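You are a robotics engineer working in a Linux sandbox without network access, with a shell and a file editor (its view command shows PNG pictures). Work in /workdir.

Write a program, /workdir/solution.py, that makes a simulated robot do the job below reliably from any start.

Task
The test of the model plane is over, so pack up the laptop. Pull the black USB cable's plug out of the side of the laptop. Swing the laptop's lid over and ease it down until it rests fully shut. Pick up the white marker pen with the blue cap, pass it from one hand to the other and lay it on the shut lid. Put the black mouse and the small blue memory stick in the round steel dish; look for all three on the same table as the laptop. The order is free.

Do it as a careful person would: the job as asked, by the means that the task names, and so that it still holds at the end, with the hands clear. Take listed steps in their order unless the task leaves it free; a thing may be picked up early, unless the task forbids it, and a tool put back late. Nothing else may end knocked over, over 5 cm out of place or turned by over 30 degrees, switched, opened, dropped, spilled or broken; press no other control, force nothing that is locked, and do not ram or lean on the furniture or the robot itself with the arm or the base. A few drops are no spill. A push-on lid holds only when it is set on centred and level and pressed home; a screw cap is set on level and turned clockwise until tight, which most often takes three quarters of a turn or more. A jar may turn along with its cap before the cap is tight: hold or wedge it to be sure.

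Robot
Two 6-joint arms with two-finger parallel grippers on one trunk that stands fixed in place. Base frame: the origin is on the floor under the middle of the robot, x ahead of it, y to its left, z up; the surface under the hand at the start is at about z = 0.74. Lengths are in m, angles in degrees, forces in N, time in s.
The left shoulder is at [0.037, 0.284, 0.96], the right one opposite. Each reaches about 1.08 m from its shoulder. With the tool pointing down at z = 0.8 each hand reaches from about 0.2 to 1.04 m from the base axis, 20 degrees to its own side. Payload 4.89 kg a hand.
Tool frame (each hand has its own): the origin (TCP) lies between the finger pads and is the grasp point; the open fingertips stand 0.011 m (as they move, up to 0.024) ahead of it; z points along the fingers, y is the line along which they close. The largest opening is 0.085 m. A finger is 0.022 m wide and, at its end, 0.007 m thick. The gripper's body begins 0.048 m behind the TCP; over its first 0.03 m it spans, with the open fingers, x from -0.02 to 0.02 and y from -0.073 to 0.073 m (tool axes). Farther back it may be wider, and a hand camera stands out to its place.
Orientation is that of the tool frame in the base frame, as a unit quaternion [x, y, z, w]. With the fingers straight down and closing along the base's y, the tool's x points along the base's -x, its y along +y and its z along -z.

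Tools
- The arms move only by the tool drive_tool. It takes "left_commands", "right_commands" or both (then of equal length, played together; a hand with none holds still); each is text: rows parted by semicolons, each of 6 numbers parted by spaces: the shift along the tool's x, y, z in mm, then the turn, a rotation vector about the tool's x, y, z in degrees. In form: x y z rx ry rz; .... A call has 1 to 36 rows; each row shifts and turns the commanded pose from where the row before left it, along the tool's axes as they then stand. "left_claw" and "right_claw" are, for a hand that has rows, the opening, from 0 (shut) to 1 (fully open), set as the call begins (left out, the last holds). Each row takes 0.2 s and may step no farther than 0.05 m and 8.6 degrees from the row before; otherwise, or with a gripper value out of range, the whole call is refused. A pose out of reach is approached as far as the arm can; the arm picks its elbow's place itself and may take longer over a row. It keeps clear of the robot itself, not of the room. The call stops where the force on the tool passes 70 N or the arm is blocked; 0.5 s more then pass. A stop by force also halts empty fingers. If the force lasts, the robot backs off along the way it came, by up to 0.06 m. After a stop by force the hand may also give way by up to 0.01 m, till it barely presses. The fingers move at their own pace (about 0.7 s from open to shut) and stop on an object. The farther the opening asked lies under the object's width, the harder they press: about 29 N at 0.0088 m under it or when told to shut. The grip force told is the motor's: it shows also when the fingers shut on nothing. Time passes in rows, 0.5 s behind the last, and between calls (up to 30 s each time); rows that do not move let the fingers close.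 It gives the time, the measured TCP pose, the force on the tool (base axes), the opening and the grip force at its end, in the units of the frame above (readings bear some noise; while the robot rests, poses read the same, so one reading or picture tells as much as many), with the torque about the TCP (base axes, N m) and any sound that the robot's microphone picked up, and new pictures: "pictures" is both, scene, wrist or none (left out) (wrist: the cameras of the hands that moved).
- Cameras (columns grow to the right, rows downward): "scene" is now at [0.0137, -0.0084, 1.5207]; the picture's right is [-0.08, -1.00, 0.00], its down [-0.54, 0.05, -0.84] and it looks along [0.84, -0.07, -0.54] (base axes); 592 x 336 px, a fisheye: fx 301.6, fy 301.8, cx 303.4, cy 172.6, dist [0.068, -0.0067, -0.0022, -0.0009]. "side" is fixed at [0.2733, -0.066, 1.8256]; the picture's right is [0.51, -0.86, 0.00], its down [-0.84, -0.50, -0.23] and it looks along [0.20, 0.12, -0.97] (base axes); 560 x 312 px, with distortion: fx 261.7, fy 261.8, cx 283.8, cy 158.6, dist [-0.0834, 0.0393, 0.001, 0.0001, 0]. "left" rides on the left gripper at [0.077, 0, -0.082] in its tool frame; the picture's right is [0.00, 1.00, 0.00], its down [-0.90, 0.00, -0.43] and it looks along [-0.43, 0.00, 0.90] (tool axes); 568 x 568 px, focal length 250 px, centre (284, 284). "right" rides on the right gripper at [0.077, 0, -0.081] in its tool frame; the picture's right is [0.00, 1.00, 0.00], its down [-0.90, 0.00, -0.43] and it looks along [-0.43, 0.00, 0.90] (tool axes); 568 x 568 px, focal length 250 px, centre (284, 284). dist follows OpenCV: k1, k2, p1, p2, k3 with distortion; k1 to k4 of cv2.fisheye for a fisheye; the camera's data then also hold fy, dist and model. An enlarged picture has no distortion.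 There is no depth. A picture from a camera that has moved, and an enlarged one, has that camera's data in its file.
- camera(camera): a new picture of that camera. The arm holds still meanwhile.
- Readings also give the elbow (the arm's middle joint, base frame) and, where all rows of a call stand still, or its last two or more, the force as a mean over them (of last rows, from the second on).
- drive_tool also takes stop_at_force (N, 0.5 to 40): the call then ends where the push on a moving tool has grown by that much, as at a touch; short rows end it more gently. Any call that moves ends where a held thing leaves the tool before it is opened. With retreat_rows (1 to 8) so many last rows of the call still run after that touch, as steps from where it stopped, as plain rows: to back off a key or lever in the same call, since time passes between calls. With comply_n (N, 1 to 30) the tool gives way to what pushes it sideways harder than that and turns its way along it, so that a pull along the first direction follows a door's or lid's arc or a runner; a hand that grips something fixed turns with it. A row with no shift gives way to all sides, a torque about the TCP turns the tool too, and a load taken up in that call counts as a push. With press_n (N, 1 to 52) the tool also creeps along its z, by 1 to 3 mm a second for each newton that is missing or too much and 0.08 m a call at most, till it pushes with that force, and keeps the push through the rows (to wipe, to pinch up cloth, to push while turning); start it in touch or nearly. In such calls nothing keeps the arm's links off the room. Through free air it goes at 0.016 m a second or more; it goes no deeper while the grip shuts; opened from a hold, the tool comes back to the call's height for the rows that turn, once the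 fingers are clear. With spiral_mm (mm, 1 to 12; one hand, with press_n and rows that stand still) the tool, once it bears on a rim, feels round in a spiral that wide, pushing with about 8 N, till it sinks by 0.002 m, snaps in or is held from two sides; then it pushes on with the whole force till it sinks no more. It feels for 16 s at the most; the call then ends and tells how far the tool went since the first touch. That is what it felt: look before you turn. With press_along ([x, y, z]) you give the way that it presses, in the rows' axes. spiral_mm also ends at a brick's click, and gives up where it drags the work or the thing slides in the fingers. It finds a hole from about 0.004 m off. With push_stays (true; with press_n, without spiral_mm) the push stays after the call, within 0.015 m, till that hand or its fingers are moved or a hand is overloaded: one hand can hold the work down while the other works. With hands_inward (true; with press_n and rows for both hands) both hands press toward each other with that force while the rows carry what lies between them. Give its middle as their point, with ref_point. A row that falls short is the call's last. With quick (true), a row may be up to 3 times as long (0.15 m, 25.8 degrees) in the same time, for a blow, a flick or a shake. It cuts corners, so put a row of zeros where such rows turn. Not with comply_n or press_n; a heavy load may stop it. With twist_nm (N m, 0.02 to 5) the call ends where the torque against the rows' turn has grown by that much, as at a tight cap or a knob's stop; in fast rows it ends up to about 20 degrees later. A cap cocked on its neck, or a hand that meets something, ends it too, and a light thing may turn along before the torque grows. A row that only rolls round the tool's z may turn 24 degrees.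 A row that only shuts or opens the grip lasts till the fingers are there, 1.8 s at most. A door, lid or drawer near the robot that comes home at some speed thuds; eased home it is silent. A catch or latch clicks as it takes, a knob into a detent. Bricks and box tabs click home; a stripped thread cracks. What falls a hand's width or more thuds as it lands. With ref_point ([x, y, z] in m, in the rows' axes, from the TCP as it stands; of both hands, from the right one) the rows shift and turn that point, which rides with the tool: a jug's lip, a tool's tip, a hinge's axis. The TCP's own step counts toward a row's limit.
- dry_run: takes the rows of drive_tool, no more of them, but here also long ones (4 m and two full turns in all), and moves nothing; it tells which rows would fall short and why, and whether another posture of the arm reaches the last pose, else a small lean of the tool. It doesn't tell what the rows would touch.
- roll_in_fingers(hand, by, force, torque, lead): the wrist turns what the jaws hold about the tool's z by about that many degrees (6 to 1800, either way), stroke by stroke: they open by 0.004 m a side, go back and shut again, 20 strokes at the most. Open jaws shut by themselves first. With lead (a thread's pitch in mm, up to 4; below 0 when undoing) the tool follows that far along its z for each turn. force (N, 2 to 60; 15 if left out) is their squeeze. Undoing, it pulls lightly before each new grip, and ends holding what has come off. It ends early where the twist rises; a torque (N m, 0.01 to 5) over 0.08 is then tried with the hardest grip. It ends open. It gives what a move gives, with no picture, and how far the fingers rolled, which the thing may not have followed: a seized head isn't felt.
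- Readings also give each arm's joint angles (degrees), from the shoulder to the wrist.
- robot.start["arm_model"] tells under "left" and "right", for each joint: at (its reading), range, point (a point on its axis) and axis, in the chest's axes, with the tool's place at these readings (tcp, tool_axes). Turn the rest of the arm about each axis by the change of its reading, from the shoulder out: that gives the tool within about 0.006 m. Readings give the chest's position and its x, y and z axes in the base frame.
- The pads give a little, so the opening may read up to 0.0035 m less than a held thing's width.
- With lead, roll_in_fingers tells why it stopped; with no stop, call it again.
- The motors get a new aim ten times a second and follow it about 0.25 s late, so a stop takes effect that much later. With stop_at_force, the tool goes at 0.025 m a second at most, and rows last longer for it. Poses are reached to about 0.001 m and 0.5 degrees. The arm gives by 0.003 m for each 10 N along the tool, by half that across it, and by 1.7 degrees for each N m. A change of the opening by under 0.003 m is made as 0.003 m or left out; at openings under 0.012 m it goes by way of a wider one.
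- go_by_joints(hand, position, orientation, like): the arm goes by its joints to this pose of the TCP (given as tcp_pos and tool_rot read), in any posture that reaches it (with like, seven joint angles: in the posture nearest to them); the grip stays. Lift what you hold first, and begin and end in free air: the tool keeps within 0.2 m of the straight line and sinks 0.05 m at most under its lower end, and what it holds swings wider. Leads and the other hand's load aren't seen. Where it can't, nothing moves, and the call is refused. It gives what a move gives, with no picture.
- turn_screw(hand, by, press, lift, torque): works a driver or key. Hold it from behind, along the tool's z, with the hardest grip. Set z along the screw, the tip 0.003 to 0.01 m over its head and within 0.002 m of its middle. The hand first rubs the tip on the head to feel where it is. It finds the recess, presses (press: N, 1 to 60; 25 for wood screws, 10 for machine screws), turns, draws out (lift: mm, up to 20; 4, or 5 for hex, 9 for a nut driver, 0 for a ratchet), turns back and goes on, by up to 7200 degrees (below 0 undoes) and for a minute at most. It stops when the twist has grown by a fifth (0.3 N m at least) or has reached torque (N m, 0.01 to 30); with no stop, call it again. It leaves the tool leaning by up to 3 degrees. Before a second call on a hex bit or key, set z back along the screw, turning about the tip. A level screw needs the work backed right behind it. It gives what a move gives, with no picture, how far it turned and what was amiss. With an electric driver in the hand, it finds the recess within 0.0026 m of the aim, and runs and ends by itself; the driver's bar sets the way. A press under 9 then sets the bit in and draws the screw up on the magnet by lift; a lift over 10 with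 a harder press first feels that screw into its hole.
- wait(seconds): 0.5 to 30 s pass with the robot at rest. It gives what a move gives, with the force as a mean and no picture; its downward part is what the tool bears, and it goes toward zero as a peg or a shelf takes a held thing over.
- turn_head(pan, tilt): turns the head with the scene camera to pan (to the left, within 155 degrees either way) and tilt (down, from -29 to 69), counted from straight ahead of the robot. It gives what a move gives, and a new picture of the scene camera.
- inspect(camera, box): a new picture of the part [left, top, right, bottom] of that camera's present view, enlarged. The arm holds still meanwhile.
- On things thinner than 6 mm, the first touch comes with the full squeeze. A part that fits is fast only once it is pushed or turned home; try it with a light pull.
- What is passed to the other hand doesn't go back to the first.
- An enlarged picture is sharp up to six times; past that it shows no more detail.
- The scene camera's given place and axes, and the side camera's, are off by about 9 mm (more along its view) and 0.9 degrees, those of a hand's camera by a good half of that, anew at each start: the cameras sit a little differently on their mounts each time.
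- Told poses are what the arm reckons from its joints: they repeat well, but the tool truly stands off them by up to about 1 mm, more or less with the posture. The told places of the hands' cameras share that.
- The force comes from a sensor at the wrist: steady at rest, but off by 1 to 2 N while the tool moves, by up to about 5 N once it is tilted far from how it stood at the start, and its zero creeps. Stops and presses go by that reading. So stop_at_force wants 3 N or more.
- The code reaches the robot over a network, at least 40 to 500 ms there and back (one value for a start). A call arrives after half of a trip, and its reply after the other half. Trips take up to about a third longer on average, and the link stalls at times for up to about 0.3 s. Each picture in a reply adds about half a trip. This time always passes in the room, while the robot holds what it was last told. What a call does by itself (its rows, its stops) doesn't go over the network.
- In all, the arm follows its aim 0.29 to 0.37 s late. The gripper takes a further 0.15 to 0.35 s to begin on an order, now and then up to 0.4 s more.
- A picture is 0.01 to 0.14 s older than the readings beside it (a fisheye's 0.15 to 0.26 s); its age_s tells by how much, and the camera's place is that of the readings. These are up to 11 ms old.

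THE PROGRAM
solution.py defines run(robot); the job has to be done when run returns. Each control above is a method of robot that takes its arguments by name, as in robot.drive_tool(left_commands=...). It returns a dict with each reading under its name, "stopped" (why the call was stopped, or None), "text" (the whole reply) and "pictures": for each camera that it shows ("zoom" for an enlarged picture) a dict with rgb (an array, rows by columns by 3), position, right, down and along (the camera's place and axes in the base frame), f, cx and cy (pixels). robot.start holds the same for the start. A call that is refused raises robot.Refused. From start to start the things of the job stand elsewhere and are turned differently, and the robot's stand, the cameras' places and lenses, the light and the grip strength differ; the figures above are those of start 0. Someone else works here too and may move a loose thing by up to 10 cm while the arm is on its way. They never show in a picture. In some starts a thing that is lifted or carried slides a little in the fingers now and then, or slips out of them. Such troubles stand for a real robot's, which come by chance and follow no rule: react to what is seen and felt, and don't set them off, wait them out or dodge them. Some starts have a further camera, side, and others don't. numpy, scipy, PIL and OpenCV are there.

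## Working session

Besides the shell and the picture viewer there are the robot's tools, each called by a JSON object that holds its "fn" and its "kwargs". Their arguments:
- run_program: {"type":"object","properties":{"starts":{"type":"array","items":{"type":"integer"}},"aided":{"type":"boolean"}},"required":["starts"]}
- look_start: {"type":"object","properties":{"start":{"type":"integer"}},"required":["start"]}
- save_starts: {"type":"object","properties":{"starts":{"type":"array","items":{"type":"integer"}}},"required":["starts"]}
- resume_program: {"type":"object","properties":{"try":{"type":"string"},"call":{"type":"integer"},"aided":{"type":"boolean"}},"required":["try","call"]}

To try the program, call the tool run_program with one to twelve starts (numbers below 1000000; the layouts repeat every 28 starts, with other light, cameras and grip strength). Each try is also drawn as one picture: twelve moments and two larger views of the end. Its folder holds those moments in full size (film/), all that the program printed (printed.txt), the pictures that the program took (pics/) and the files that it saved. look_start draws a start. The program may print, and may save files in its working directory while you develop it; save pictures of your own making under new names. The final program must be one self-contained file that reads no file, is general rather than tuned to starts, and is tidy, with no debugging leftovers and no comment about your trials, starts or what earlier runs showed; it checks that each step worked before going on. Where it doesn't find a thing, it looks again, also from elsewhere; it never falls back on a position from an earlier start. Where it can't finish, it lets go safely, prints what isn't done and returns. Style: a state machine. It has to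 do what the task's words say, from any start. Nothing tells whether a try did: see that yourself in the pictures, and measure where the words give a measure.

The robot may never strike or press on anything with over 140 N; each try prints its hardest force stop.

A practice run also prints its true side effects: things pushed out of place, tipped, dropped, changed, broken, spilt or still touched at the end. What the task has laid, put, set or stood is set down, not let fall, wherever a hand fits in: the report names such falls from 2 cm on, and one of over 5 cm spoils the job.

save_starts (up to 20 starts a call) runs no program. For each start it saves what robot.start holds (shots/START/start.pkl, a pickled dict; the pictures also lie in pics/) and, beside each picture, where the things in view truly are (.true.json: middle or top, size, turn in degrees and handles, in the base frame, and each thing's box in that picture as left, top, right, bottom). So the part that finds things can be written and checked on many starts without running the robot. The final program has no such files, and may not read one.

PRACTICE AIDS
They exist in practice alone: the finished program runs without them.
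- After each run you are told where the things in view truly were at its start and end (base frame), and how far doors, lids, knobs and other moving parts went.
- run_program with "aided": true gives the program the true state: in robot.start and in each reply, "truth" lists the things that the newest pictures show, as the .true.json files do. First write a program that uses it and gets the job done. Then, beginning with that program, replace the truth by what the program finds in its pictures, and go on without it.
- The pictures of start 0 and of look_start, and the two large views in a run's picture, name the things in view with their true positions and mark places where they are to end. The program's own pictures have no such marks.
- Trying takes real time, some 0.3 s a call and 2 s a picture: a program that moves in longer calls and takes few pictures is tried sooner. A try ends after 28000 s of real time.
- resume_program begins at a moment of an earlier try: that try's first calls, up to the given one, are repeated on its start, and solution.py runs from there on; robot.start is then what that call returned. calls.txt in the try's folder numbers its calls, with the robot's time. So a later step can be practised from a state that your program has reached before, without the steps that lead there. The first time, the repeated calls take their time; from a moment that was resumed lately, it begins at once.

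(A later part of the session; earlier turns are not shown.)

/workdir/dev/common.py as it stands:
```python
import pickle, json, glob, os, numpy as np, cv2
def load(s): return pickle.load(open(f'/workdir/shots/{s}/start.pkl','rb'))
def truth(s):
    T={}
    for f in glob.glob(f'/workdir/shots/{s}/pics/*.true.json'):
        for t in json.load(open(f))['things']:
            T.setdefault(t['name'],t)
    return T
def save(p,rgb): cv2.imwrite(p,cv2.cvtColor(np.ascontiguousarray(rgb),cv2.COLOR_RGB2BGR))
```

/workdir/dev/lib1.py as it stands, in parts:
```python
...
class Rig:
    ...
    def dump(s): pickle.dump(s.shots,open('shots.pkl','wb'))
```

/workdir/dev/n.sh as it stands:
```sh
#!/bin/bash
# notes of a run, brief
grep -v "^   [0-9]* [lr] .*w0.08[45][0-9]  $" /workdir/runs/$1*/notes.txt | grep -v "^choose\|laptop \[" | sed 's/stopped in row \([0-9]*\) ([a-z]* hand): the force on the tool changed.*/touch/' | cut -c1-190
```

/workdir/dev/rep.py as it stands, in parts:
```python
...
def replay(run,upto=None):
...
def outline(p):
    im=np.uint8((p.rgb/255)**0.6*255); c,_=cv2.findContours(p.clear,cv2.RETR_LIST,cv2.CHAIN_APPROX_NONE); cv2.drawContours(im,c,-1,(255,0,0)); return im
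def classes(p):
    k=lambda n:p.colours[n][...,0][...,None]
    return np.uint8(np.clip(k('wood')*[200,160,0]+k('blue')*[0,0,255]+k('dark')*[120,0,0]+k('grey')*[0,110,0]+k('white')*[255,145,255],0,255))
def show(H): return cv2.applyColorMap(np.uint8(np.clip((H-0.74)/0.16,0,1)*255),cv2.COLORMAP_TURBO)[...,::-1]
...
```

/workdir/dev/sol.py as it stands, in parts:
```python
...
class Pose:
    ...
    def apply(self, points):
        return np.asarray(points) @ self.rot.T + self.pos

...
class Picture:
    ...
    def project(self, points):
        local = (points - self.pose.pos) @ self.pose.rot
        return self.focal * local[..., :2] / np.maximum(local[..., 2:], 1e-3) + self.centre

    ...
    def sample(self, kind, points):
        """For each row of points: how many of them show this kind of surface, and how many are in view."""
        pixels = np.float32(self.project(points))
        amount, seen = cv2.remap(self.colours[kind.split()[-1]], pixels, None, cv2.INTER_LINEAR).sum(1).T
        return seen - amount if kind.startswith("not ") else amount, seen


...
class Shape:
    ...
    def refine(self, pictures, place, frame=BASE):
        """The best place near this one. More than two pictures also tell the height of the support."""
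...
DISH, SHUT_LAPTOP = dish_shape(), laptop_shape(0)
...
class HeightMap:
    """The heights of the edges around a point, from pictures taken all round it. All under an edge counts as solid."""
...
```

{"fn": "run_program", "kwargs": {"starts": [110,109,113,130,132,136,115,112]}}

```text
start 110: the program ran to its end; ended at 406 s after 203 calls; force stops 0; side effects: none; picture: runs/010_start110/film.png
truly, at the start (base frame, m): large data plug middle [0.613, -0.067, 0.748], turned 0.0 degrees; laptop lid middle [0.687, 0.103, 0.859], turned to 108.0 degrees (shut 0.0, open 130.0); marker pen middle [0.502, 0.483, 0.749], turned -74.0 degrees; laptop middle [0.545, 0.103, 0.747], turned 90.0 degrees; wireless mouse middle [0.486, -0.191, 0.758], turned 69.0 degrees; dish top [0.993, -0.064, 0.754], turned 6.0 degrees; usb stick middle [0.45, -0.29, 0.744], turned 90.0 degrees; steel parts dish middle [0.993, -0.064, 0.761], turned 6.0 degrees; soldering station plug middle [0.472, 0.4, 0.818], turned 90.0 degrees; ctrl key middle [0.535, 0.235, 0.756], slid to -0.0 (shut 0.0, open 0.001); fn key middle [0.535, 0.215, 0.756], slid to -0.0 (shut 0.0, open 0.001); menu key middle [0.535, 0.196, 0.756], slid to -0.0 (shut 0.0, open 0.001); shift key middle [0.556, 0.225, 0.756], slid to -0.0 (shut 0.0, open 0.001); letter z key middle [0.556, 0.194, 0.756], slid to -0.0 (shut 0.0, open 0.001); alt key middle [0.535, 0.177, 0.756], slid to -0.0 (shut 0.0, open 0.001); caps key middle [0.575, 0.23, 0.756], slid to -0.0 (shut 0.0, open 0.001)
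truly, at the end (base frame, m): large data plug middle [0.613, -0.096, 0.746], turned -5.0 degrees; laptop lid middle [0.545, 0.104, 0.76], turned to -0.0 degrees (shut 0.0, open 130.0); marker pen middle [0.547, 0.115, 0.771], turned -180.0 degrees; laptop middle [0.545, 0.104, 0.747], turned 90.0 degrees; wireless mouse middle [0.979, -0.054, 0.772], turned 37.0 degrees; dish top [0.993, -0.064, 0.754], turned 6.0 degrees; usb stick middle [1.01, -0.096, 0.758], turned 37.0 degrees; steel parts dish middle [0.993, -0.064, 0.761], turned 6.0 degrees; hot glue gun plug middle [0.472, 0.65, 0.818], turned 90.0 degrees; soldering station plug middle [0.472, 0.4, 0.818], turned 90.0 degrees; hot glue gun cord middle [0.544, 0.634, 0.748]; short flat screwdriver middle [0.462, -0.441, 0.747], turned 98.0 degrees; long cross-head screwdriver middle [0.449, -0.433, 0.748], turned 98.0 degrees; short cross-head screwdriver middle [0.472, -0.435, 0.747], turned 98.0 degrees; narrow flat screwdriver middle [0.482, -0.426, 0.748], turned 98.0 degrees; wide flat screwdriver middle [0.494, -0.424, 0.748], turned 98.0 degrees
truly, parts that move: laptop lid turns from 0 (shut) to 130 (open) degrees: 108 at the start, -0 to 108 on the way, -0 at the end; ctrl key slides from 0 (shut) to 1 (open) mm: -0 at the start, -0 to -0 on the way, -0 at the end; fn key slides from 0 (shut) to 1 (open) mm: -0 at the start, -0 to -0 on the way, -0 at the end; menu key slides from 0 (shut) to 1 (open) mm: -0 at the start, -0 to -0 on the way, -0 at the end; shift key slides from 0 (shut) to 1 (open) mm: -0 at the start, -0 to -0 on the way, -0 at the end; letter z key slides from 0 (shut) to 1 (open) mm: -0 at the start, -0 to -0 on the way, -0 at the end; alt key slides from 0 (shut) to 1 (open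) mm: -0 at the start, -0 to -0 on the way, -0 at the end; caps key slides from 0 (shut) to 1 (open) mm: -0 at the start, -0 to -0 on the way, -0 at the end
The laptop is packed up.

start 109: the program ran to its end; ended at 485 s after 203 calls; force stops 0; side effects: none; picture: runs/010_start109/film.png
truly, at the start (base frame, m): large data plug middle [0.613, -0.117, 0.748], turned 0.0 degrees; laptop lid middle [0.687, 0.053, 0.859], turned to 108.0 degrees (shut 0.0, open 130.0); marker pen middle [0.531, 0.441, 0.749], turned -90.0 degrees; laptop middle [0.545, 0.053, 0.747], turned 90.0 degrees; wireless mouse middle [0.486, -0.241, 0.758], turned 69.0 degrees; dish top [0.98, -0.087, 0.754], turned -1.0 degrees; usb stick middle [0.45, -0.34, 0.744], turned 90.0 degrees; steel parts dish middle [0.98, -0.087, 0.761], turned -1.0 degrees; soldering station plug middle [0.472, 0.35, 0.818], turned 90.0 degrees; small data plug middle [0.662, -0.279, 0.754], turned -159.0 degrees; soldering station middle [0.635, 0.35, 0.786], turned 90.0 degrees; model plane middle [0.709, -0.447, 0.807], turned 111.0 degrees; tab key middle [0.594, 0.183, 0.756], slid to -0.0 (shut 0.0, open 0.001); esc key middle [0.613, 0.187, 0.756], slid to -0.0 (shut 0.0, open 0.001); caps key middle [0.575, 0.18, 0.756], slid to -0.0 (shut 0.0, open 0.001); one key middle [0.613, 0.168, 0.756], slid to -0.0 (shut 0.0, open 0.001)
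truly, at the end (base frame, m): large data plug middle [0.614, -0.144, 0.746], turned -5.0 degrees; laptop lid middle [0.545, 0.054, 0.76], turned to -0.0 degrees (shut 0.0, open 130.0); marker pen middle [0.545, 0.045, 0.77], turned -177.0 degrees; laptop middle [0.545, 0.054, 0.747], turned 90.0 degrees; wireless mouse middle [0.964, -0.076, 0.772], turned 37.0 degrees; dish top [0.979, -0.086, 0.754], turned -1.0 degrees; usb stick middle [0.997, -0.119, 0.758], turned 36.0 degrees; steel parts dish middle [0.979, -0.086, 0.761], turned -1.0 degrees; short flat screwdriver middle [0.462, -0.491, 0.747], turned 98.0 degrees; long cross-head screwdriver middle [0.449, -0.483, 0.748], turned 98.0 degrees; short cross-head screwdriver middle [0.472, -0.485, 0.747], turned 98.0 degrees; soldering station plug middle [0.472, 0.35, 0.818], turned 90.0 degrees; narrow flat screwdriver middle [0.482, -0.476, 0.748], turned 98.0 degrees; hot glue gun cord middle [0.544, 0.584, 0.748]; wide flat screwdriver middle [0.494, -0.474, 0.748], turned 98.0 degrees; left aileron middle [0.557, -0.465, 0.768], turned to -0.0 degrees (shut 0.0, open 30.0)
truly, parts that move: laptop lid turns from 0 (shut) to 130 (open) degrees: 108 at the start, -0 to 108 on the way, -0 at the end; tab key slides from 0 (shut) to 1 (open) mm: -0 at the start, -0 to -0 on the way, -0 at the end; esc key slides from 0 (shut) to 1 (open) mm: -0 at the start, -0 to -0 on the way, -0 at the end; caps key slides from 0 (shut) to 1 (open) mm: -0 at the start, -0 to -0 on the way, -0 at the end; one key slides from 0 (shut) to 1 (open) mm: -0 at the start, -0 to -0 on the way, -0 at the end; left aileron turns from 0 (shut) to 30 (open) degrees: -0 at the start, -0 to -0 on the way, -0 at the end; screwdriver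 case lid turns from 0 (shut) to 180 (open) degrees: 180 at the start, 180 to 180 on the way, 180 at the end; multimeter dial turns from -60 (shut) to 60 (open) degrees: -60 at the start, -60 to -60 on the way, -60 at the end
The laptop is packed up.

start 113: the program ran to its end; ended at 405 s after 204 calls; force stops 0; side effects: none; picture: runs/010_start113/film.png
truly, at the start (base frame, m): large data plug middle [0.513, -0.067, 0.748], turned 0.0 degrees; laptop lid middle [0.587, 0.103, 0.859], turned to 108.0 degrees (shut 0.0, open 130.0); marker pen middle [0.354, 0.308, 0.749], turned -161.0 degrees; laptop middle [0.445, 0.103, 0.747], turned 90.0 degrees; wireless mouse middle [0.386, -0.191, 0.758], turned 69.0 degrees; dish top [0.926, -0.055, 0.754], turned -170.0 degrees; usb stick middle [0.35, -0.29, 0.744], turned 90.0 degrees; steel parts dish middle [0.926, -0.055, 0.761], turned -170.0 degrees; small data plug middle [0.562, -0.229, 0.754], turned -159.0 degrees; cross servo horn middle [0.52, -0.208, 0.742], turned 112.0 degrees; model plane middle [0.609, -0.397, 0.807], turned 111.0 degrees; left aileron middle [0.457, -0.415, 0.768], turned to -0.0 degrees (shut 0.0, open 30.0); cross servo horn middle [0.549, -0.182, 0.742], turned 130.0 degrees; esc key middle [0.513, 0.237, 0.756], slid to -0.0 (shut 0.0, open 0.001); one key middle [0.513, 0.218, 0.756], slid to -0.0 (shut 0.0, open 0.001); tab key middle [0.494, 0.233, 0.756], slid to -0.0 (shut 0.0, open 0.001)
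truly, at the end (base frame, m): large data plug middle [0.514, -0.096, 0.746], turned -5.0 degrees; laptop lid middle [0.445, 0.104, 0.76], turned to -0.0 degrees (shut 0.0, open 130.0); marker pen middle [0.451, 0.115, 0.77], turned -180.0 degrees; laptop middle [0.445, 0.104, 0.747], turned 90.0 degrees; wireless mouse middle [0.912, -0.046, 0.772], turned -141.0 degrees; dish top [0.926, -0.055, 0.754], turned -170.0 degrees; usb stick middle [0.944, -0.086, 0.758], turned -142.0 degrees; steel parts dish middle [0.926, -0.055, 0.761], turned -170.0 degrees; hot glue gun plug middle [0.372, 0.65, 0.818], turned 90.0 degrees; soldering station plug middle [0.372, 0.4, 0.818], turned 90.0 degrees; rudder middle [0.665, -0.541, 0.834], turned to 0.0 degrees (shut 0.0, open 30.0); soldering iron middle [0.565, 0.52, 0.785], turned -180.0 degrees; hot glue gun cord middle [0.444, 0.634, 0.748]; left elevator middle [0.583, -0.571, 0.76], turned to -0.0 degrees (shut 0.0, open 30.0); soldering iron stand middle [0.54, 0.52, 0.77], turned 90.0 degrees; soldering station middle [0.535, 0.4, 0.786], turned 90.0 degrees
truly, parts that move: laptop lid turns from 0 (shut) to 130 (open) degrees: 108 at the start, -0 to 108 on the way, -0 at the end; left aileron turns from 0 (shut) to 30 (open) degrees: -0 at the start, -0 to -0 on the way, -0 at the end; esc key slides from 0 (shut) to 1 (open) mm: -0 at the start, -0 to -0 on the way, -0 at the end; one key slides from 0 (shut) to 1 (open) mm: -0 at the start, -0 to -0 on the way, -0 at the end; tab key slides from 0 (shut) to 1 (open) mm: -0 at the start, -0 to -0 on the way, -0 at the end; rudder turns from 0 (shut) to 30 (open) degrees: 0 at the start, 0 to 0 on the way, 0 at the end; letter q key slides from 0 (shut)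 to 1 (open) mm: -0 at the start, -0 to -0 on the way, -0 at the end; two key slides from 0 (shut) to 1 (open) mm: -0 at the start, -0 to -0 on the way, -0 at the end
The laptop is packed up.

start 130: the program ran to its end; ended at 960 s after 476 calls; force stops 0; side effects: none; picture: runs/010_start130/film.png
truly, at the start (base frame, m): large data plug middle [0.613, -0.067, 0.748], turned 0.0 degrees; laptop lid middle [0.687, 0.103, 0.859], turned to 108.0 degrees (shut 0.0, open 130.0); marker pen middle [0.475, 0.316, 0.749], turned 4.0 degrees; laptop middle [0.545, 0.103, 0.747], turned 90.0 degrees; wireless mouse middle [0.486, -0.191, 0.758], turned 69.0 degrees; dish top [1.005, -0.045, 0.754], turned 89.0 degrees; usb stick middle [0.45, -0.29, 0.744], turned 90.0 degrees; steel parts dish middle [1.005, -0.045, 0.761], turned 89.0 degrees; soldering station plug middle [0.472, 0.4, 0.818], turned 90.0 degrees; ctrl key middle [0.535, 0.235, 0.756], slid to -0.0 (shut 0.0, open 0.001); fn key middle [0.535, 0.215, 0.756], slid to -0.0 (shut 0.0, open 0.001); shift key middle [0.556, 0.225, 0.756], slid to -0.0 (shut 0.0, open 0.001); menu key middle [0.535, 0.196, 0.756], slid to -0.0 (shut 0.0, open 0.001); caps key middle [0.575, 0.23, 0.756], slid to -0.0 (shut 0.0, open 0.001); letter z key middle [0.556, 0.194, 0.756], slid to -0.0 (shut 0.0, open 0.001); alt key middle [0.535, 0.177, 0.756], slid to -0.0 (shut 0.0, open 0.001)
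truly, at the end (base frame, m): large data plug middle [0.615, -0.095, 0.745], turned -4.0 degrees; laptop lid middle [0.545, 0.104, 0.76], turned to -0.0 degrees (shut 0.0, open 130.0); marker pen middle [0.555, 0.107, 0.772], turned -1.0 degrees; laptop middle [0.545, 0.104, 0.747], turned 90.0 degrees; wireless mouse middle [0.499, -0.179, 0.758], turned 69.0 degrees; dish top [1.005, -0.045, 0.754], turned 89.0 degrees; usb stick middle [1.025, -0.077, 0.758], turned 37.0 degrees; steel parts dish middle [1.005, -0.045, 0.761], turned 89.0 degrees; hot glue gun plug middle [0.472, 0.65, 0.818], turned 90.0 degrees; soldering station plug middle [0.472, 0.4, 0.818], turned 90.0 degrees; hot glue gun cord middle [0.544, 0.634, 0.748]; short flat screwdriver middle [0.462, -0.441, 0.747], turned 98.0 degrees; long cross-head screwdriver middle [0.449, -0.433, 0.748], turned 98.0 degrees; short cross-head screwdriver middle [0.472, -0.435, 0.747], turned 98.0 degrees; narrow flat screwdriver middle [0.482, -0.426, 0.748], turned 98.0 degrees; wide flat screwdriver middle [0.494, -0.424, 0.748], turned 98.0 degrees
truly, parts that move: laptop lid turns from 0 (shut) to 130 (open) degrees: 108 at the start, -0 to 108 on the way, -0 at the end; ctrl key slides from 0 (shut) to 1 (open) mm: -0 at the start, -0 to -0 on the way, -0 at the end; fn key slides from 0 (shut) to 1 (open) mm: -0 at the start, -0 to -0 on the way, -0 at the end; shift key slides from 0 (shut) to 1 (open) mm: -0 at the start, -0 to -0 on the way, -0 at the end; menu key slides from 0 (shut) to 1 (open) mm: -0 at the start, -0 to -0 on the way, -0 at the end; caps key slides from 0 (shut) to 1 (open) mm: -0 at the start, -0 to -0 on the way, -0 at the end; letter z key slides from 0 (shut) to 1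 (open) mm: -0 at the start, -0 to -0 on the way, -0 at the end; alt key slides from 0 (shut) to 1 (open) mm: -0 at the start, -0 to -0 on the way, -0 at the end
STOW: the dish is not where it was
STOW: the dish is not where it was
STOW: the dish is not where it was
STOW: the dish is not where it was
STOW: the dish is not where it was
STOW: the dish is not where it was
STOW: the dish is not where it was
Not done: put the mouse in the dish.

start 132: the program ran to its end; ended at 447 s after 205 calls; force stops 0; side effects: none; picture: runs/010_start132/film.png
truly, at the start (base frame, m): large data plug middle [0.513, -0.067, 0.748], turned 0.0 degrees; laptop lid middle [0.587, 0.103, 0.859], turned to 108.0 degrees (shut 0.0, open 130.0); marker pen middle [0.498, 0.301, 0.749], turned 8.0 degrees; laptop middle [0.445, 0.103, 0.747], turned 90.0 degrees; wireless mouse middle [0.386, -0.191, 0.758], turned 69.0 degrees; dish top [0.945, -0.053, 0.754], turned 11.0 degrees; usb stick middle [0.35, -0.29, 0.744], turned 90.0 degrees; steel parts dish middle [0.945, -0.053, 0.761], turned 11.0 degrees; soldering heat dial middle [0.603, 0.42, 0.788], turned to -100.0 degrees (shut -100.0, open 100.0); soldering station middle [0.535, 0.4, 0.786], turned 90.0 degrees; purple nine volt battery middle [0.65, 0.275, 0.764], turned 100.0 degrees; green nine volt battery middle [0.64, 0.235, 0.764], turned 90.0 degrees; small data plug middle [0.562, -0.229, 0.754], turned -159.0 degrees; right aileron middle [0.734, -0.312, 0.765], turned to -0.0 degrees (shut 0.0, open 30.0); soldering iron middle [0.565, 0.52, 0.785], turned -180.0 degrees; model plane middle [0.609, -0.397, 0.807], turned 111.0 degrees
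truly, at the end (base frame, m): large data plug middle [0.514, -0.095, 0.746], turned -6.0 degrees; laptop lid middle [0.445, 0.103, 0.76], turned to -0.0 degrees (shut 0.0, open 130.0); marker pen middle [0.436, 0.102, 0.772], turned 0.0 degrees; laptop middle [0.445, 0.103, 0.747], turned 90.0 degrees; wireless mouse middle [0.934, -0.042, 0.772], turned -141.0 degrees; dish top [0.945, -0.053, 0.754], turned 12.0 degrees; usb stick middle [0.965, -0.083, 0.758], turned -141.0 degrees; steel parts dish middle [0.945, -0.053, 0.761], turned 12.0 degrees; soldering station plug middle [0.372, 0.4, 0.818], turned 90.0 degrees; rudder middle [0.665, -0.541, 0.834], turned to 0.0 degrees (shut 0.0, open 30.0); soldering iron middle [0.565, 0.52, 0.785], turned -180.0 degrees; hot glue gun cord middle [0.444, 0.634, 0.748]; left elevator middle [0.583, -0.571, 0.76], turned to -0.0 degrees (shut 0.0, open 30.0); soldering iron stand middle [0.54, 0.52, 0.77], turned 90.0 degrees; soldering station middle [0.535, 0.4, 0.786], turned 90.0 degrees; left aileron middle [0.457, -0.415, 0.768], turned to -0.0 degrees (shut 0.0, open 30.0)
truly, parts that move: laptop lid turns from 0 (shut) to 130 (open) degrees: 108 at the start, -0 to 108 on the way, -0 at the end; soldering heat dial turns from -100 (shut) to 100 (open) degrees: -100 at the start, -100 to -100 on the way, -100 at the end; right aileron turns from 0 (shut) to 30 (open) degrees: -0 at the start, -0 to -0 on the way, -0 at the end; rudder turns from 0 (shut) to 30 (open) degrees: 0 at the start, 0 to 0 on the way, 0 at the end; left elevator turns from 0 (shut) to 30 (open) degrees: -0 at the start, -0 to -0 on the way, -0 at the end; left aileron turns from 0 (shut) to 30 (open) degrees: -0 at the start, -0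 to -0 on the way, -0 at the end; multimeter dial turns from -60 (shut) to 60 (open) degrees: -60 at the start, -60 to -60 on the way, -60 at the end; space key slides from 0 (shut) to 1 (open) mm: -0 at the start, -0 to -0 on the way, -0 at the end
The laptop is packed up.

start 136: the program ran to its end; ended at 458 s after 203 calls; force stops 0; side effects: none; picture: runs/010_start136/film.png
truly, at the start (base frame, m): large data plug middle [0.546, -0.091, 0.748], turned -2.0 degrees; laptop lid middle [0.627, 0.076, 0.859], turned to 108.1 degrees (shut 0.0, open 130.0); marker pen middle [0.407, 0.312, 0.749], turned 15.0 degrees; laptop middle [0.485, 0.082, 0.747], turned 88.0 degrees; wireless mouse middle [0.436, -0.191, 0.758], turned 69.0 degrees; dish top [0.964, -0.058, 0.754], turned -105.0 degrees; usb stick middle [0.4, -0.29, 0.744], turned 90.0 degrees; steel parts dish middle [0.964, -0.058, 0.761], turned -105.0 degrees; soldering station middle [0.585, 0.4, 0.786], turned 90.0 degrees; soldering heat dial middle [0.653, 0.42, 0.788], turned to -100.0 degrees (shut -100.0, open 100.0); purple nine volt battery middle [0.7, 0.275, 0.764], turned 100.0 degrees; green nine volt battery middle [0.69, 0.235, 0.764], turned 90.0 degrees; soldering station plug middle [0.422, 0.4, 0.818], turned 90.0 degrees; esc key middle [0.559, 0.213, 0.756], slid to -0.0 (shut 0.0, open 0.001); one key middle [0.558, 0.194, 0.756], slid to -0.0 (shut 0.0, open 0.001); tab key middle [0.539, 0.209, 0.756], slid to -0.0 (shut 0.0, open 0.001)
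truly, at the end (base frame, m): large data plug middle [0.545, -0.114, 0.745], turned -4.0 degrees; laptop lid middle [0.485, 0.082, 0.76], turned to -0.0 degrees (shut 0.0, open 130.0); marker pen middle [0.488, 0.087, 0.772], turned -2.0 degrees; laptop middle [0.485, 0.082, 0.747], turned 88.0 degrees; wireless mouse middle [0.951, -0.046, 0.772], turned -143.0 degrees; dish top [0.964, -0.058, 0.754], turned -105.0 degrees; usb stick middle [0.981, -0.09, 0.758], turned 38.0 degrees; steel parts dish middle [0.964, -0.058, 0.761], turned -105.0 degrees; soldering station plug middle [0.422, 0.4, 0.818], turned 90.0 degrees; hot glue gun cord middle [0.494, 0.634, 0.748]; soldering iron middle [0.615, 0.52, 0.785], turned -180.0 degrees; rudder middle [0.715, -0.541, 0.834], turned to 0.0 degrees (shut 0.0, open 30.0); left aileron middle [0.507, -0.415, 0.768], turned to -0.0 degrees (shut 0.0, open 30.0); short flat screwdriver middle [0.412, -0.441, 0.747], turned 98.0 degrees; short cross-head screwdriver middle [0.422, -0.435, 0.747], turned 98.0 degrees; narrow flat screwdriver middle [0.432, -0.426, 0.748], turned 98.0 degrees
truly, parts that move: laptop lid turns from 0 (shut) to 130 (open) degrees: 108.1 at the start, -0 to 108.1 on the way, -0 at the end; soldering heat dial turns from -100 (shut) to 100 (open) degrees: -100 at the start, -100 to -100 on the way, -100 at the end; esc key slides from 0 (shut) to 1 (open) mm: -0 at the start, -0 to -0 on the way, -0 at the end; one key slides from 0 (shut) to 1 (open) mm: -0 at the start, -0 to -0 on the way, -0 at the end; tab key slides from 0 (shut) to 1 (open) mm: -0 at the start, -0 to -0 on the way, -0 at the end; left aileron turns from 0 (shut) to 30 (open) degrees: -0 at the start, -0 to -0 on the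 way, -0 at the end; rudder turns from 0 (shut) to 30 (open) degrees: 0 at the start, 0 to 0 on the way, 0 at the end; left elevator turns from 0 (shut) to 30 (open) degrees: -0 at the start, -0 to -0 on the way, -0 at the end
The laptop is packed up.

start 115: the program ran to its end; ended at 453 s after 211 calls; force stops 0; side effects: none; picture: runs/010_start115/film.png
truly, at the start (base frame, m): large data plug middle [0.547, -0.062, 0.748], turned -9.0 degrees; laptop lid middle [0.647, 0.094, 0.859], turned to 108.1 degrees (shut 0.0, open 130.0); marker pen middle [0.462, 0.323, 0.749], turned 7.0 degrees; laptop middle [0.507, 0.117, 0.747], turned 81.0 degrees; wireless mouse middle [0.486, -0.191, 0.758], turned 69.0 degrees; dish top [0.96, -0.065, 0.754], turned 90.0 degrees; usb stick middle [0.45, -0.29, 0.744], turned 90.0 degrees; steel parts dish middle [0.96, -0.065, 0.761], turned 90.0 degrees; one key middle [0.593, 0.219, 0.756], slid to -0.0 (shut 0.0, open 0.001); esc key middle [0.596, 0.238, 0.756], slid to -0.0 (shut 0.0, open 0.001); two key middle [0.59, 0.201, 0.756], slid to -0.0 (shut 0.0, open 0.001); letter q key middle [0.572, 0.213, 0.756], slid to -0.0 (shut 0.0, open 0.001); tab key middle [0.576, 0.237, 0.756], slid to -0.0 (shut 0.0, open 0.001); letter w key middle [0.569, 0.195, 0.756], slid to -0.0 (shut 0.0, open 0.001); three key middle [0.587, 0.182, 0.756], slid to -0.0 (shut 0.0, open 0.001); caps key middle [0.557, 0.237, 0.756], slid to -0.0 (shut 0.0, open 0.001)
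truly, at the end (base frame, m): large data plug middle [0.543, -0.089, 0.744], turned -6.0 degrees; laptop lid middle [0.507, 0.117, 0.76], turned to -0.0 degrees (shut 0.0, open 130.0); marker pen middle [0.509, 0.115, 0.772], turned -11.0 degrees; laptop middle [0.507, 0.117, 0.747], turned 81.0 degrees; wireless mouse middle [0.944, -0.056, 0.772], turned 38.0 degrees; dish top [0.96, -0.065, 0.754], turned 90.0 degrees; usb stick middle [0.98, -0.097, 0.758], turned 37.0 degrees; steel parts dish middle [0.96, -0.065, 0.761], turned 90.0 degrees; soldering station plug middle [0.472, 0.4, 0.818], turned 90.0 degrees; hot glue gun cord middle [0.544, 0.634, 0.748]; short flat screwdriver middle [0.462, -0.441, 0.747], turned 98.0 degrees; long cross-head screwdriver middle [0.449, -0.433, 0.748], turned 98.0 degrees; short cross-head screwdriver middle [0.472, -0.435, 0.747], turned 98.0 degrees; narrow flat screwdriver middle [0.482, -0.426, 0.748], turned 98.0 degrees; wide flat screwdriver middle [0.494, -0.424, 0.748], turned 98.0 degrees; left aileron middle [0.557, -0.415, 0.768], turned to -0.0 degrees (shut 0.0, open 30.0)
truly, parts that move: laptop lid turns from 0 (shut) to 130 (open) degrees: 108.1 at the start, -0 to 108.1 on the way, -0 at the end; one key slides from 0 (shut) to 1 (open) mm: -0 at the start, -0 to -0 on the way, -0 at the end; esc key slides from 0 (shut) to 1 (open) mm: -0 at the start, -0 to -0 on the way, -0 at the end; two key slides from 0 (shut) to 1 (open) mm: -0 at the start, -0 to -0 on the way, -0 at the end; letter q key slides from 0 (shut) to 1 (open) mm: -0 at the start, -0 to -0 on the way, -0 at the end; tab key slides from 0 (shut) to 1 (open) mm: -0 at the start, -0 to -0 on the way, -0 at the end; letter w key slides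 from 0 (shut) to 1 (open) mm: -0 at the start, -0 to -0 on the way, -0 at the end; three key slides from 0 (shut) to 1 (open) mm: -0 at the start, -0 to -0 on the way, -0 at the end
The laptop is packed up.

start 112: the program ran to its end; ended at 449 s after 203 calls; force stops 0; side effects: none; picture: runs/010_start112/film.png
truly, at the start (base frame, m): large data plug middle [0.53, -0.073, 0.748], turned -6.0 degrees; laptop lid middle [0.621, 0.089, 0.859], turned to 108.1 degrees (shut 0.0, open 130.0); marker pen middle [0.47, 0.3, 0.749], turned -180.0 degrees; laptop middle [0.48, 0.104, 0.747], turned 84.0 degrees; wireless mouse middle [0.436, -0.191, 0.758], turned 69.0 degrees; dish top [0.91, -0.065, 0.754], turned 90.0 degrees; usb stick middle [0.4, -0.29, 0.744], turned 90.0 degrees; steel parts dish middle [0.91, -0.065, 0.761], turned 90.0 degrees; right mouse button middle [0.454, -0.172, 0.764], slid to -0.0 (shut 0.0, open 0.001); left mouse button middle [0.435, -0.165, 0.764], slid to -0.0 (shut 0.0, open 0.001); mouse wheel middle [0.446, -0.166, 0.761], turned to -0.0 degrees (shut 0.0, open 360.0); letter a key middle [0.521, 0.2, 0.756], slid to -0.0 (shut 0.0, open 0.001); letter s key middle [0.519, 0.181, 0.756], slid to -0.0 (shut 0.0, open 0.001); letter w key middle [0.538, 0.185, 0.756], slid to -0.0 (shut 0.0, open 0.001); letter q key middle [0.54, 0.204, 0.756], slid to -0.0 (shut 0.0, open 0.001); letter z key middle [0.501, 0.193, 0.756], slid to -0.0 (shut 0.0, open 0.001)
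truly, at the end (base frame, m): large data plug middle [0.526, -0.097, 0.745], turned -6.0 degrees; laptop lid middle [0.48, 0.104, 0.76], turned to -0.0 degrees (shut 0.0, open 130.0); marker pen middle [0.484, 0.099, 0.77], turned 174.0 degrees; laptop middle [0.48, 0.104, 0.747], turned 84.0 degrees; wireless mouse middle [0.898, -0.054, 0.772], turned -141.0 degrees; dish top [0.91, -0.065, 0.754], turned 90.0 degrees; usb stick middle [0.929, -0.098, 0.758], turned 39.0 degrees; steel parts dish middle [0.91, -0.065, 0.761], turned 90.0 degrees; hot glue gun plug middle [0.422, 0.65, 0.818], turned 90.0 degrees; soldering station plug middle [0.422, 0.4, 0.818], turned 90.0 degrees; hot glue gun cord middle [0.494, 0.634, 0.748]; soldering iron middle [0.615, 0.52, 0.785], turned -180.0 degrees; rudder middle [0.715, -0.541, 0.834], turned to 0.0 degrees (shut 0.0, open 30.0); left aileron middle [0.507, -0.415, 0.768], turned to -0.0 degrees (shut 0.0, open 30.0); short flat screwdriver middle [0.412, -0.441, 0.747], turned 98.0 degrees; short cross-head screwdriver middle [0.422, -0.435, 0.747], turned 98.0 degrees
truly, parts that move: laptop lid turns from 0 (shut) to 130 (open) degrees: 108.1 at the start, -0 to 108.1 on the way, -0 at the end; right mouse button slides from 0 (shut) to 1 (open) mm: -0 at the start, -0 to -0 on the way, -0 at the end; left mouse button slides from 0 (shut) to 1 (open) mm: -0 at the start, -0 to -0 on the way, -0 at the end; mouse wheel turns from 0 (shut) to 360 (open) degrees: -0 at the start, -0 to -0 on the way, -0 at the end; letter a key slides from 0 (shut) to 1 (open) mm: -0 at the start, -0 to -0 on the way, -0 at the end; letter s key slides from 0 (shut) to 1 (open) mm: -0 at the start, -0 to -0 on the way, -0 at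 the end; letter w key slides from 0 (shut) to 1 (open) mm: -0 at the start, -0 to -0 on the way, -0 at the end; letter q key slides from 0 (shut) to 1 (open) mm: -0 at the start, -0 to -0 on the way, -0 at the end
The laptop is packed up.
```

```bash
cd /workdir/dev; ./n.sh 010_start130 | sed -n '12,62p'; cat > t13.py <<'E'
from rep import *
job,P=replay('010_start130',108)
pickle.dump((job.last_seen[DISH],P),open('/tmp/p130.pkl','wb'))
ks=[k for k in P if k>94]; print(ks)
ims=[]
for k in ks[:3]:
    p=P[k]; s=DISH.refine([p],np.array([1.005,-0.045,0.74,0])); print(k,s.pos,s.score,[(kind,np.round(np.array(p.sample(kind,s.apply(pts)[None])).ravel()/len(pts),2)) for kind,w,pts in DISH.parts])
    ims.append(np.vstack([outline(p),classes(p)]))
save('v/a.png',np.hstack(ims))
E
python3 t13.py
```

```text
  seen memory stick [ 0.451  -0.2899  0.74  ] 89 s0.88
scout_dish call 33
grasp call 55
   56 r t99 p[0.4497, -0.2959, 0.8279] F[-2.0, 0.5, -1.1] w0.0325  
   58 r t104 p[0.4518, -0.2964, 0.7689] F[-2.3, -0.1, -1.3] w0.0325 G 
   59 r t106 p[0.4517, -0.2964, 0.7689] F[-2.3, -0.1, -1.2] w0.0180  
  grip (np.float64(-0.0), -35, 0, 0.032, 0.0)
lift call 59
   60 r t107 p[0.4518, -0.2964, 0.7803] F[-1.5, -0.1, -2.1] w0.0180  
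   61 r t111 p[0.554, 0.0309, 0.8115] F[-1.9, -0.4, -1.8] w0.0180  
stow call 61
   62 r t116 p[1.0178, -0.079, 0.8664] F[-1.0, -1.2, -1.2] w0.0180  
   64 r t123 p[1.0197, -0.0801, 0.783] F[-1.1, -0.6, -0.4] w0.0180 G touch
   65 r t124 p[1.0197, -0.0801, 0.783] F[-0.8, -0.4, -1.1] w0.0273  
   66 r t126 p[1.0198, -0.08, 0.8329] F[-1.0, -0.7, -2.7] w0.0273  
verify call 66
   67 r t128 p[1.0202, -0.0809, 0.9595] F[-0.9, -1.3, -2.1] w0.0267  
search call 69
  seen mouse [ 0.4878 -0.1889  0.74  ] 68 s0.93
survey call 71
  seen mouse [ 0.4873 -0.189   0.74  ] 68 s0.94
grasp call 89
   90 r t164 p[0.4831, -0.1988, 0.824] F[-1.3, -0.6, -2.4] w0.0751  
   92 r t169 p[0.4831, -0.199, 0.7652] F[-1.0, -0.5, -1.8] w0.0751 G 
   93 r t171 p[0.4831, -0.199, 0.7654] F[-1.3, -0.3, -1.7] w0.0571  
  grip (np.float64(0.007), -35, 0, 0.075, 0.0)
lift call 93
   94 r t172 p[0.4833, -0.199, 0.777] F[-1.0, 0.1, -3.4] w0.0571  
   95 r t176 p[0.5499, 0.0263, 0.8081] F[-1.6, -0.5, -2.7] w0.0571  
stow call 95
   96 r t181 p[0.9824, -0.0411, 0.9017] F[-0.4, -1.1, -2.0] w0.0571  
   98 r t183 p[0.9827, -0.0411, 1.022] F[-0.7, -0.4, -3.1] w0.0571  
  SETBACK the dish is not where it was
recover call 99
   100 r t184 p[0.9827, -0.0411, 1.0222] F[-1.0, -0.4, -3.0] w0.0571  
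   101 r t190 p[0.483, -0.1987, 0.8944] F[-1.2, -0.1, -2.2] w0.0571  
   102 r t198 p[0.4847, -0.1978, 0.7854] F[-1.2, -0.1, -1.6] w0.0571 G 
   103 r t200 p[0.4847, -0.1967, 0.7656] F[-1.3, -0.1, -1.1] w0.0571 G touch
   104 r t201 p[0.4847, -0.1967, 0.7656] F[-1.6, 0.3, -1.3] w0.0664  
   105 r t203 p[0.4843, -0.1969, 0.8159] F[-1.9, -0.5, -1.9] w0.0664  
   106 r t205 p[0.4844, -0.197, 0.8159] F[-2.0, -0.3, -2.1] w0.0751  
   107 r t206 p[0.4789, -0.2112, 0.863] F[-1.9, 1.0, -2.2] w0.0751  
   108 r t208 p[0.4787, -0.2115, 0.9595] F[-1.4, 0.0, -2.5] w0.0751  
search call 109
  seen mouse [ 0.4902 -0.1866  0.74  ] 68 s0.93
survey call 115
  seen mouse [ 0.4897 -0.1868  0.74  ] 68 s0.94
grasp call 133
   134 r t254 p[0.4858, -0.1966, 0.8244] F[-1.3, 0.8, -1.9] w0.0751  
   136 r t259 p[0.486, -0.1971, 0.7657] F[-1.7, -0.2, -0.4] w0.0751 G 
   137 r t261 p[0.486, -0.1972, 0.7659] F[-1.8, -0.5, 2.0] w0.0571  
STOW: the dish is not where it was
[97, 99]
97 [ 1.008  -0.0425  0.74  ] 0.689742998092041 [('not wood', array([0.91, 0.91], dtype=float32)), ('not wood', array([0.78, 0.82], dtype=float32)), ('grey', array([0.23, 0.84], dtype=float32)), ('wood', array([0.5 , 0.76], dtype=float32))]
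99 [ 1.043 -0.004  0.74 ] 0.5647931348997828 [('not wood', array([1., 1.], dtype=float32)), ('not wood', array([0.84, 1.  ], dtype=float32)), ('grey', array([0.18, 1.  ], dtype=float32)), ('wood', array([0.51, 1.  ], dtype=float32))]
```

View /workdir/dev/v/a.png

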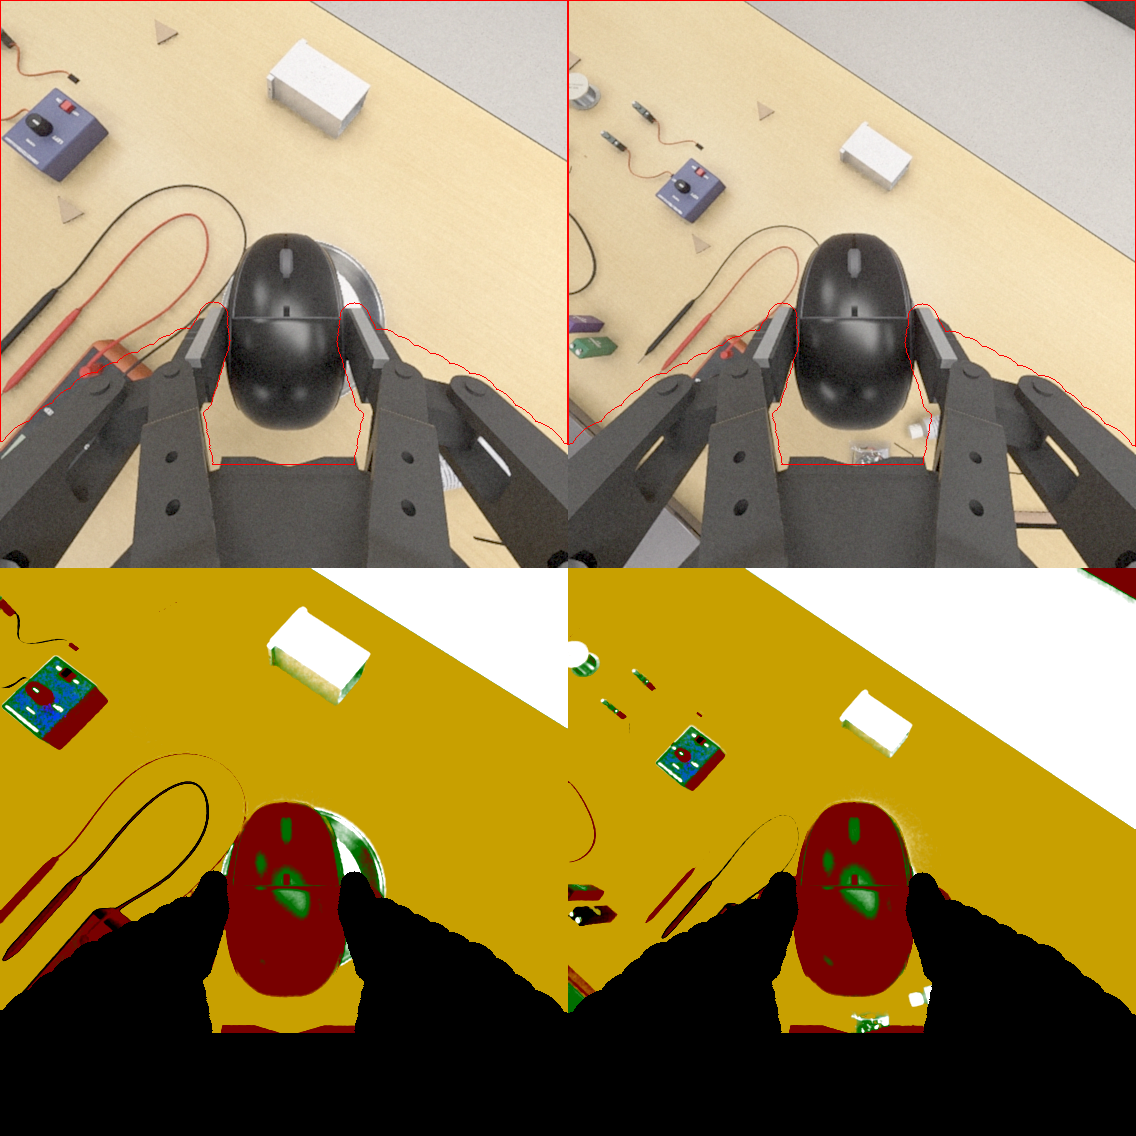

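```bash
cd /workdir/dev; for r in 010_start1*; do :; done; for r in 110 109 113 130 132 136 115 112; do echo $r $(./n.sh 010_start$r | grep -A1 "^stow" | grep " r " | head -2 | awk '{print $4,$5,$6}'); done; cat > t14.py <<'E'
from rep import *
maps=[]
oi=HeightMap.__init__
def init(s,P,m): oi(s,P,m); maps.append((s,P,m))
HeightMap.__init__=init
job,P=replay(sys.argv[1],int(sys.argv[2]))
h,P,m=maps[int(sys.argv[3])]
pickle.dump((h,P,m),open('/tmp/hm.pkl','wb'))
print(h.corner,m)
im=cv2.resize(show(h.heights)[::-1,::-1],None,fx=3,fy=3,interpolation=cv2.INTER_NEAREST)
i,j=np.mgrid[0:720,0:720]
w=np.dstack([h.corner[0]+(719-i)/3*0.002,h.corner[1]+(719-j)/3*0.002,np.full(i.shape,0.76)])
p=P[4]; top=cv2.remap(outline(p),np.float32(p.project(w)),None,cv2.INTER_CUBIC)
save('v/a.png',np.hstack([im,top]))
E
python3 t14.py 010_start130 57 1
```

```text
110 p[1.0029, -0.1011, 0.8301] p[0.9686, -0.0611, 0.8664]
109 p[0.9893, -0.1238, 0.829] p[0.9575, -0.0839, 0.8513]
113 p[0.9115, -0.0834, 0.8293] p[0.9128, -0.0452, 0.8267]
130 p[1.0178, -0.079, 0.8664] p[0.9824, -0.0411, 0.9017]
132 p[0.9311, -0.0788, 0.8355] p[0.9044, -0.037, 0.8263]
136 p[0.9681, -0.0965, 0.8292] p[0.9514, -0.0439, 0.8313]
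115 p[0.9711, -0.1006, 0.8297] p[0.9375, -0.0617, 0.8513]
112 p[0.9169, -0.1047, 0.8495] p[0.899, -0.0535, 0.8258]
[ 0.5401875 -0.2088125] [0.7801875 0.0311875 0.74     ]
```

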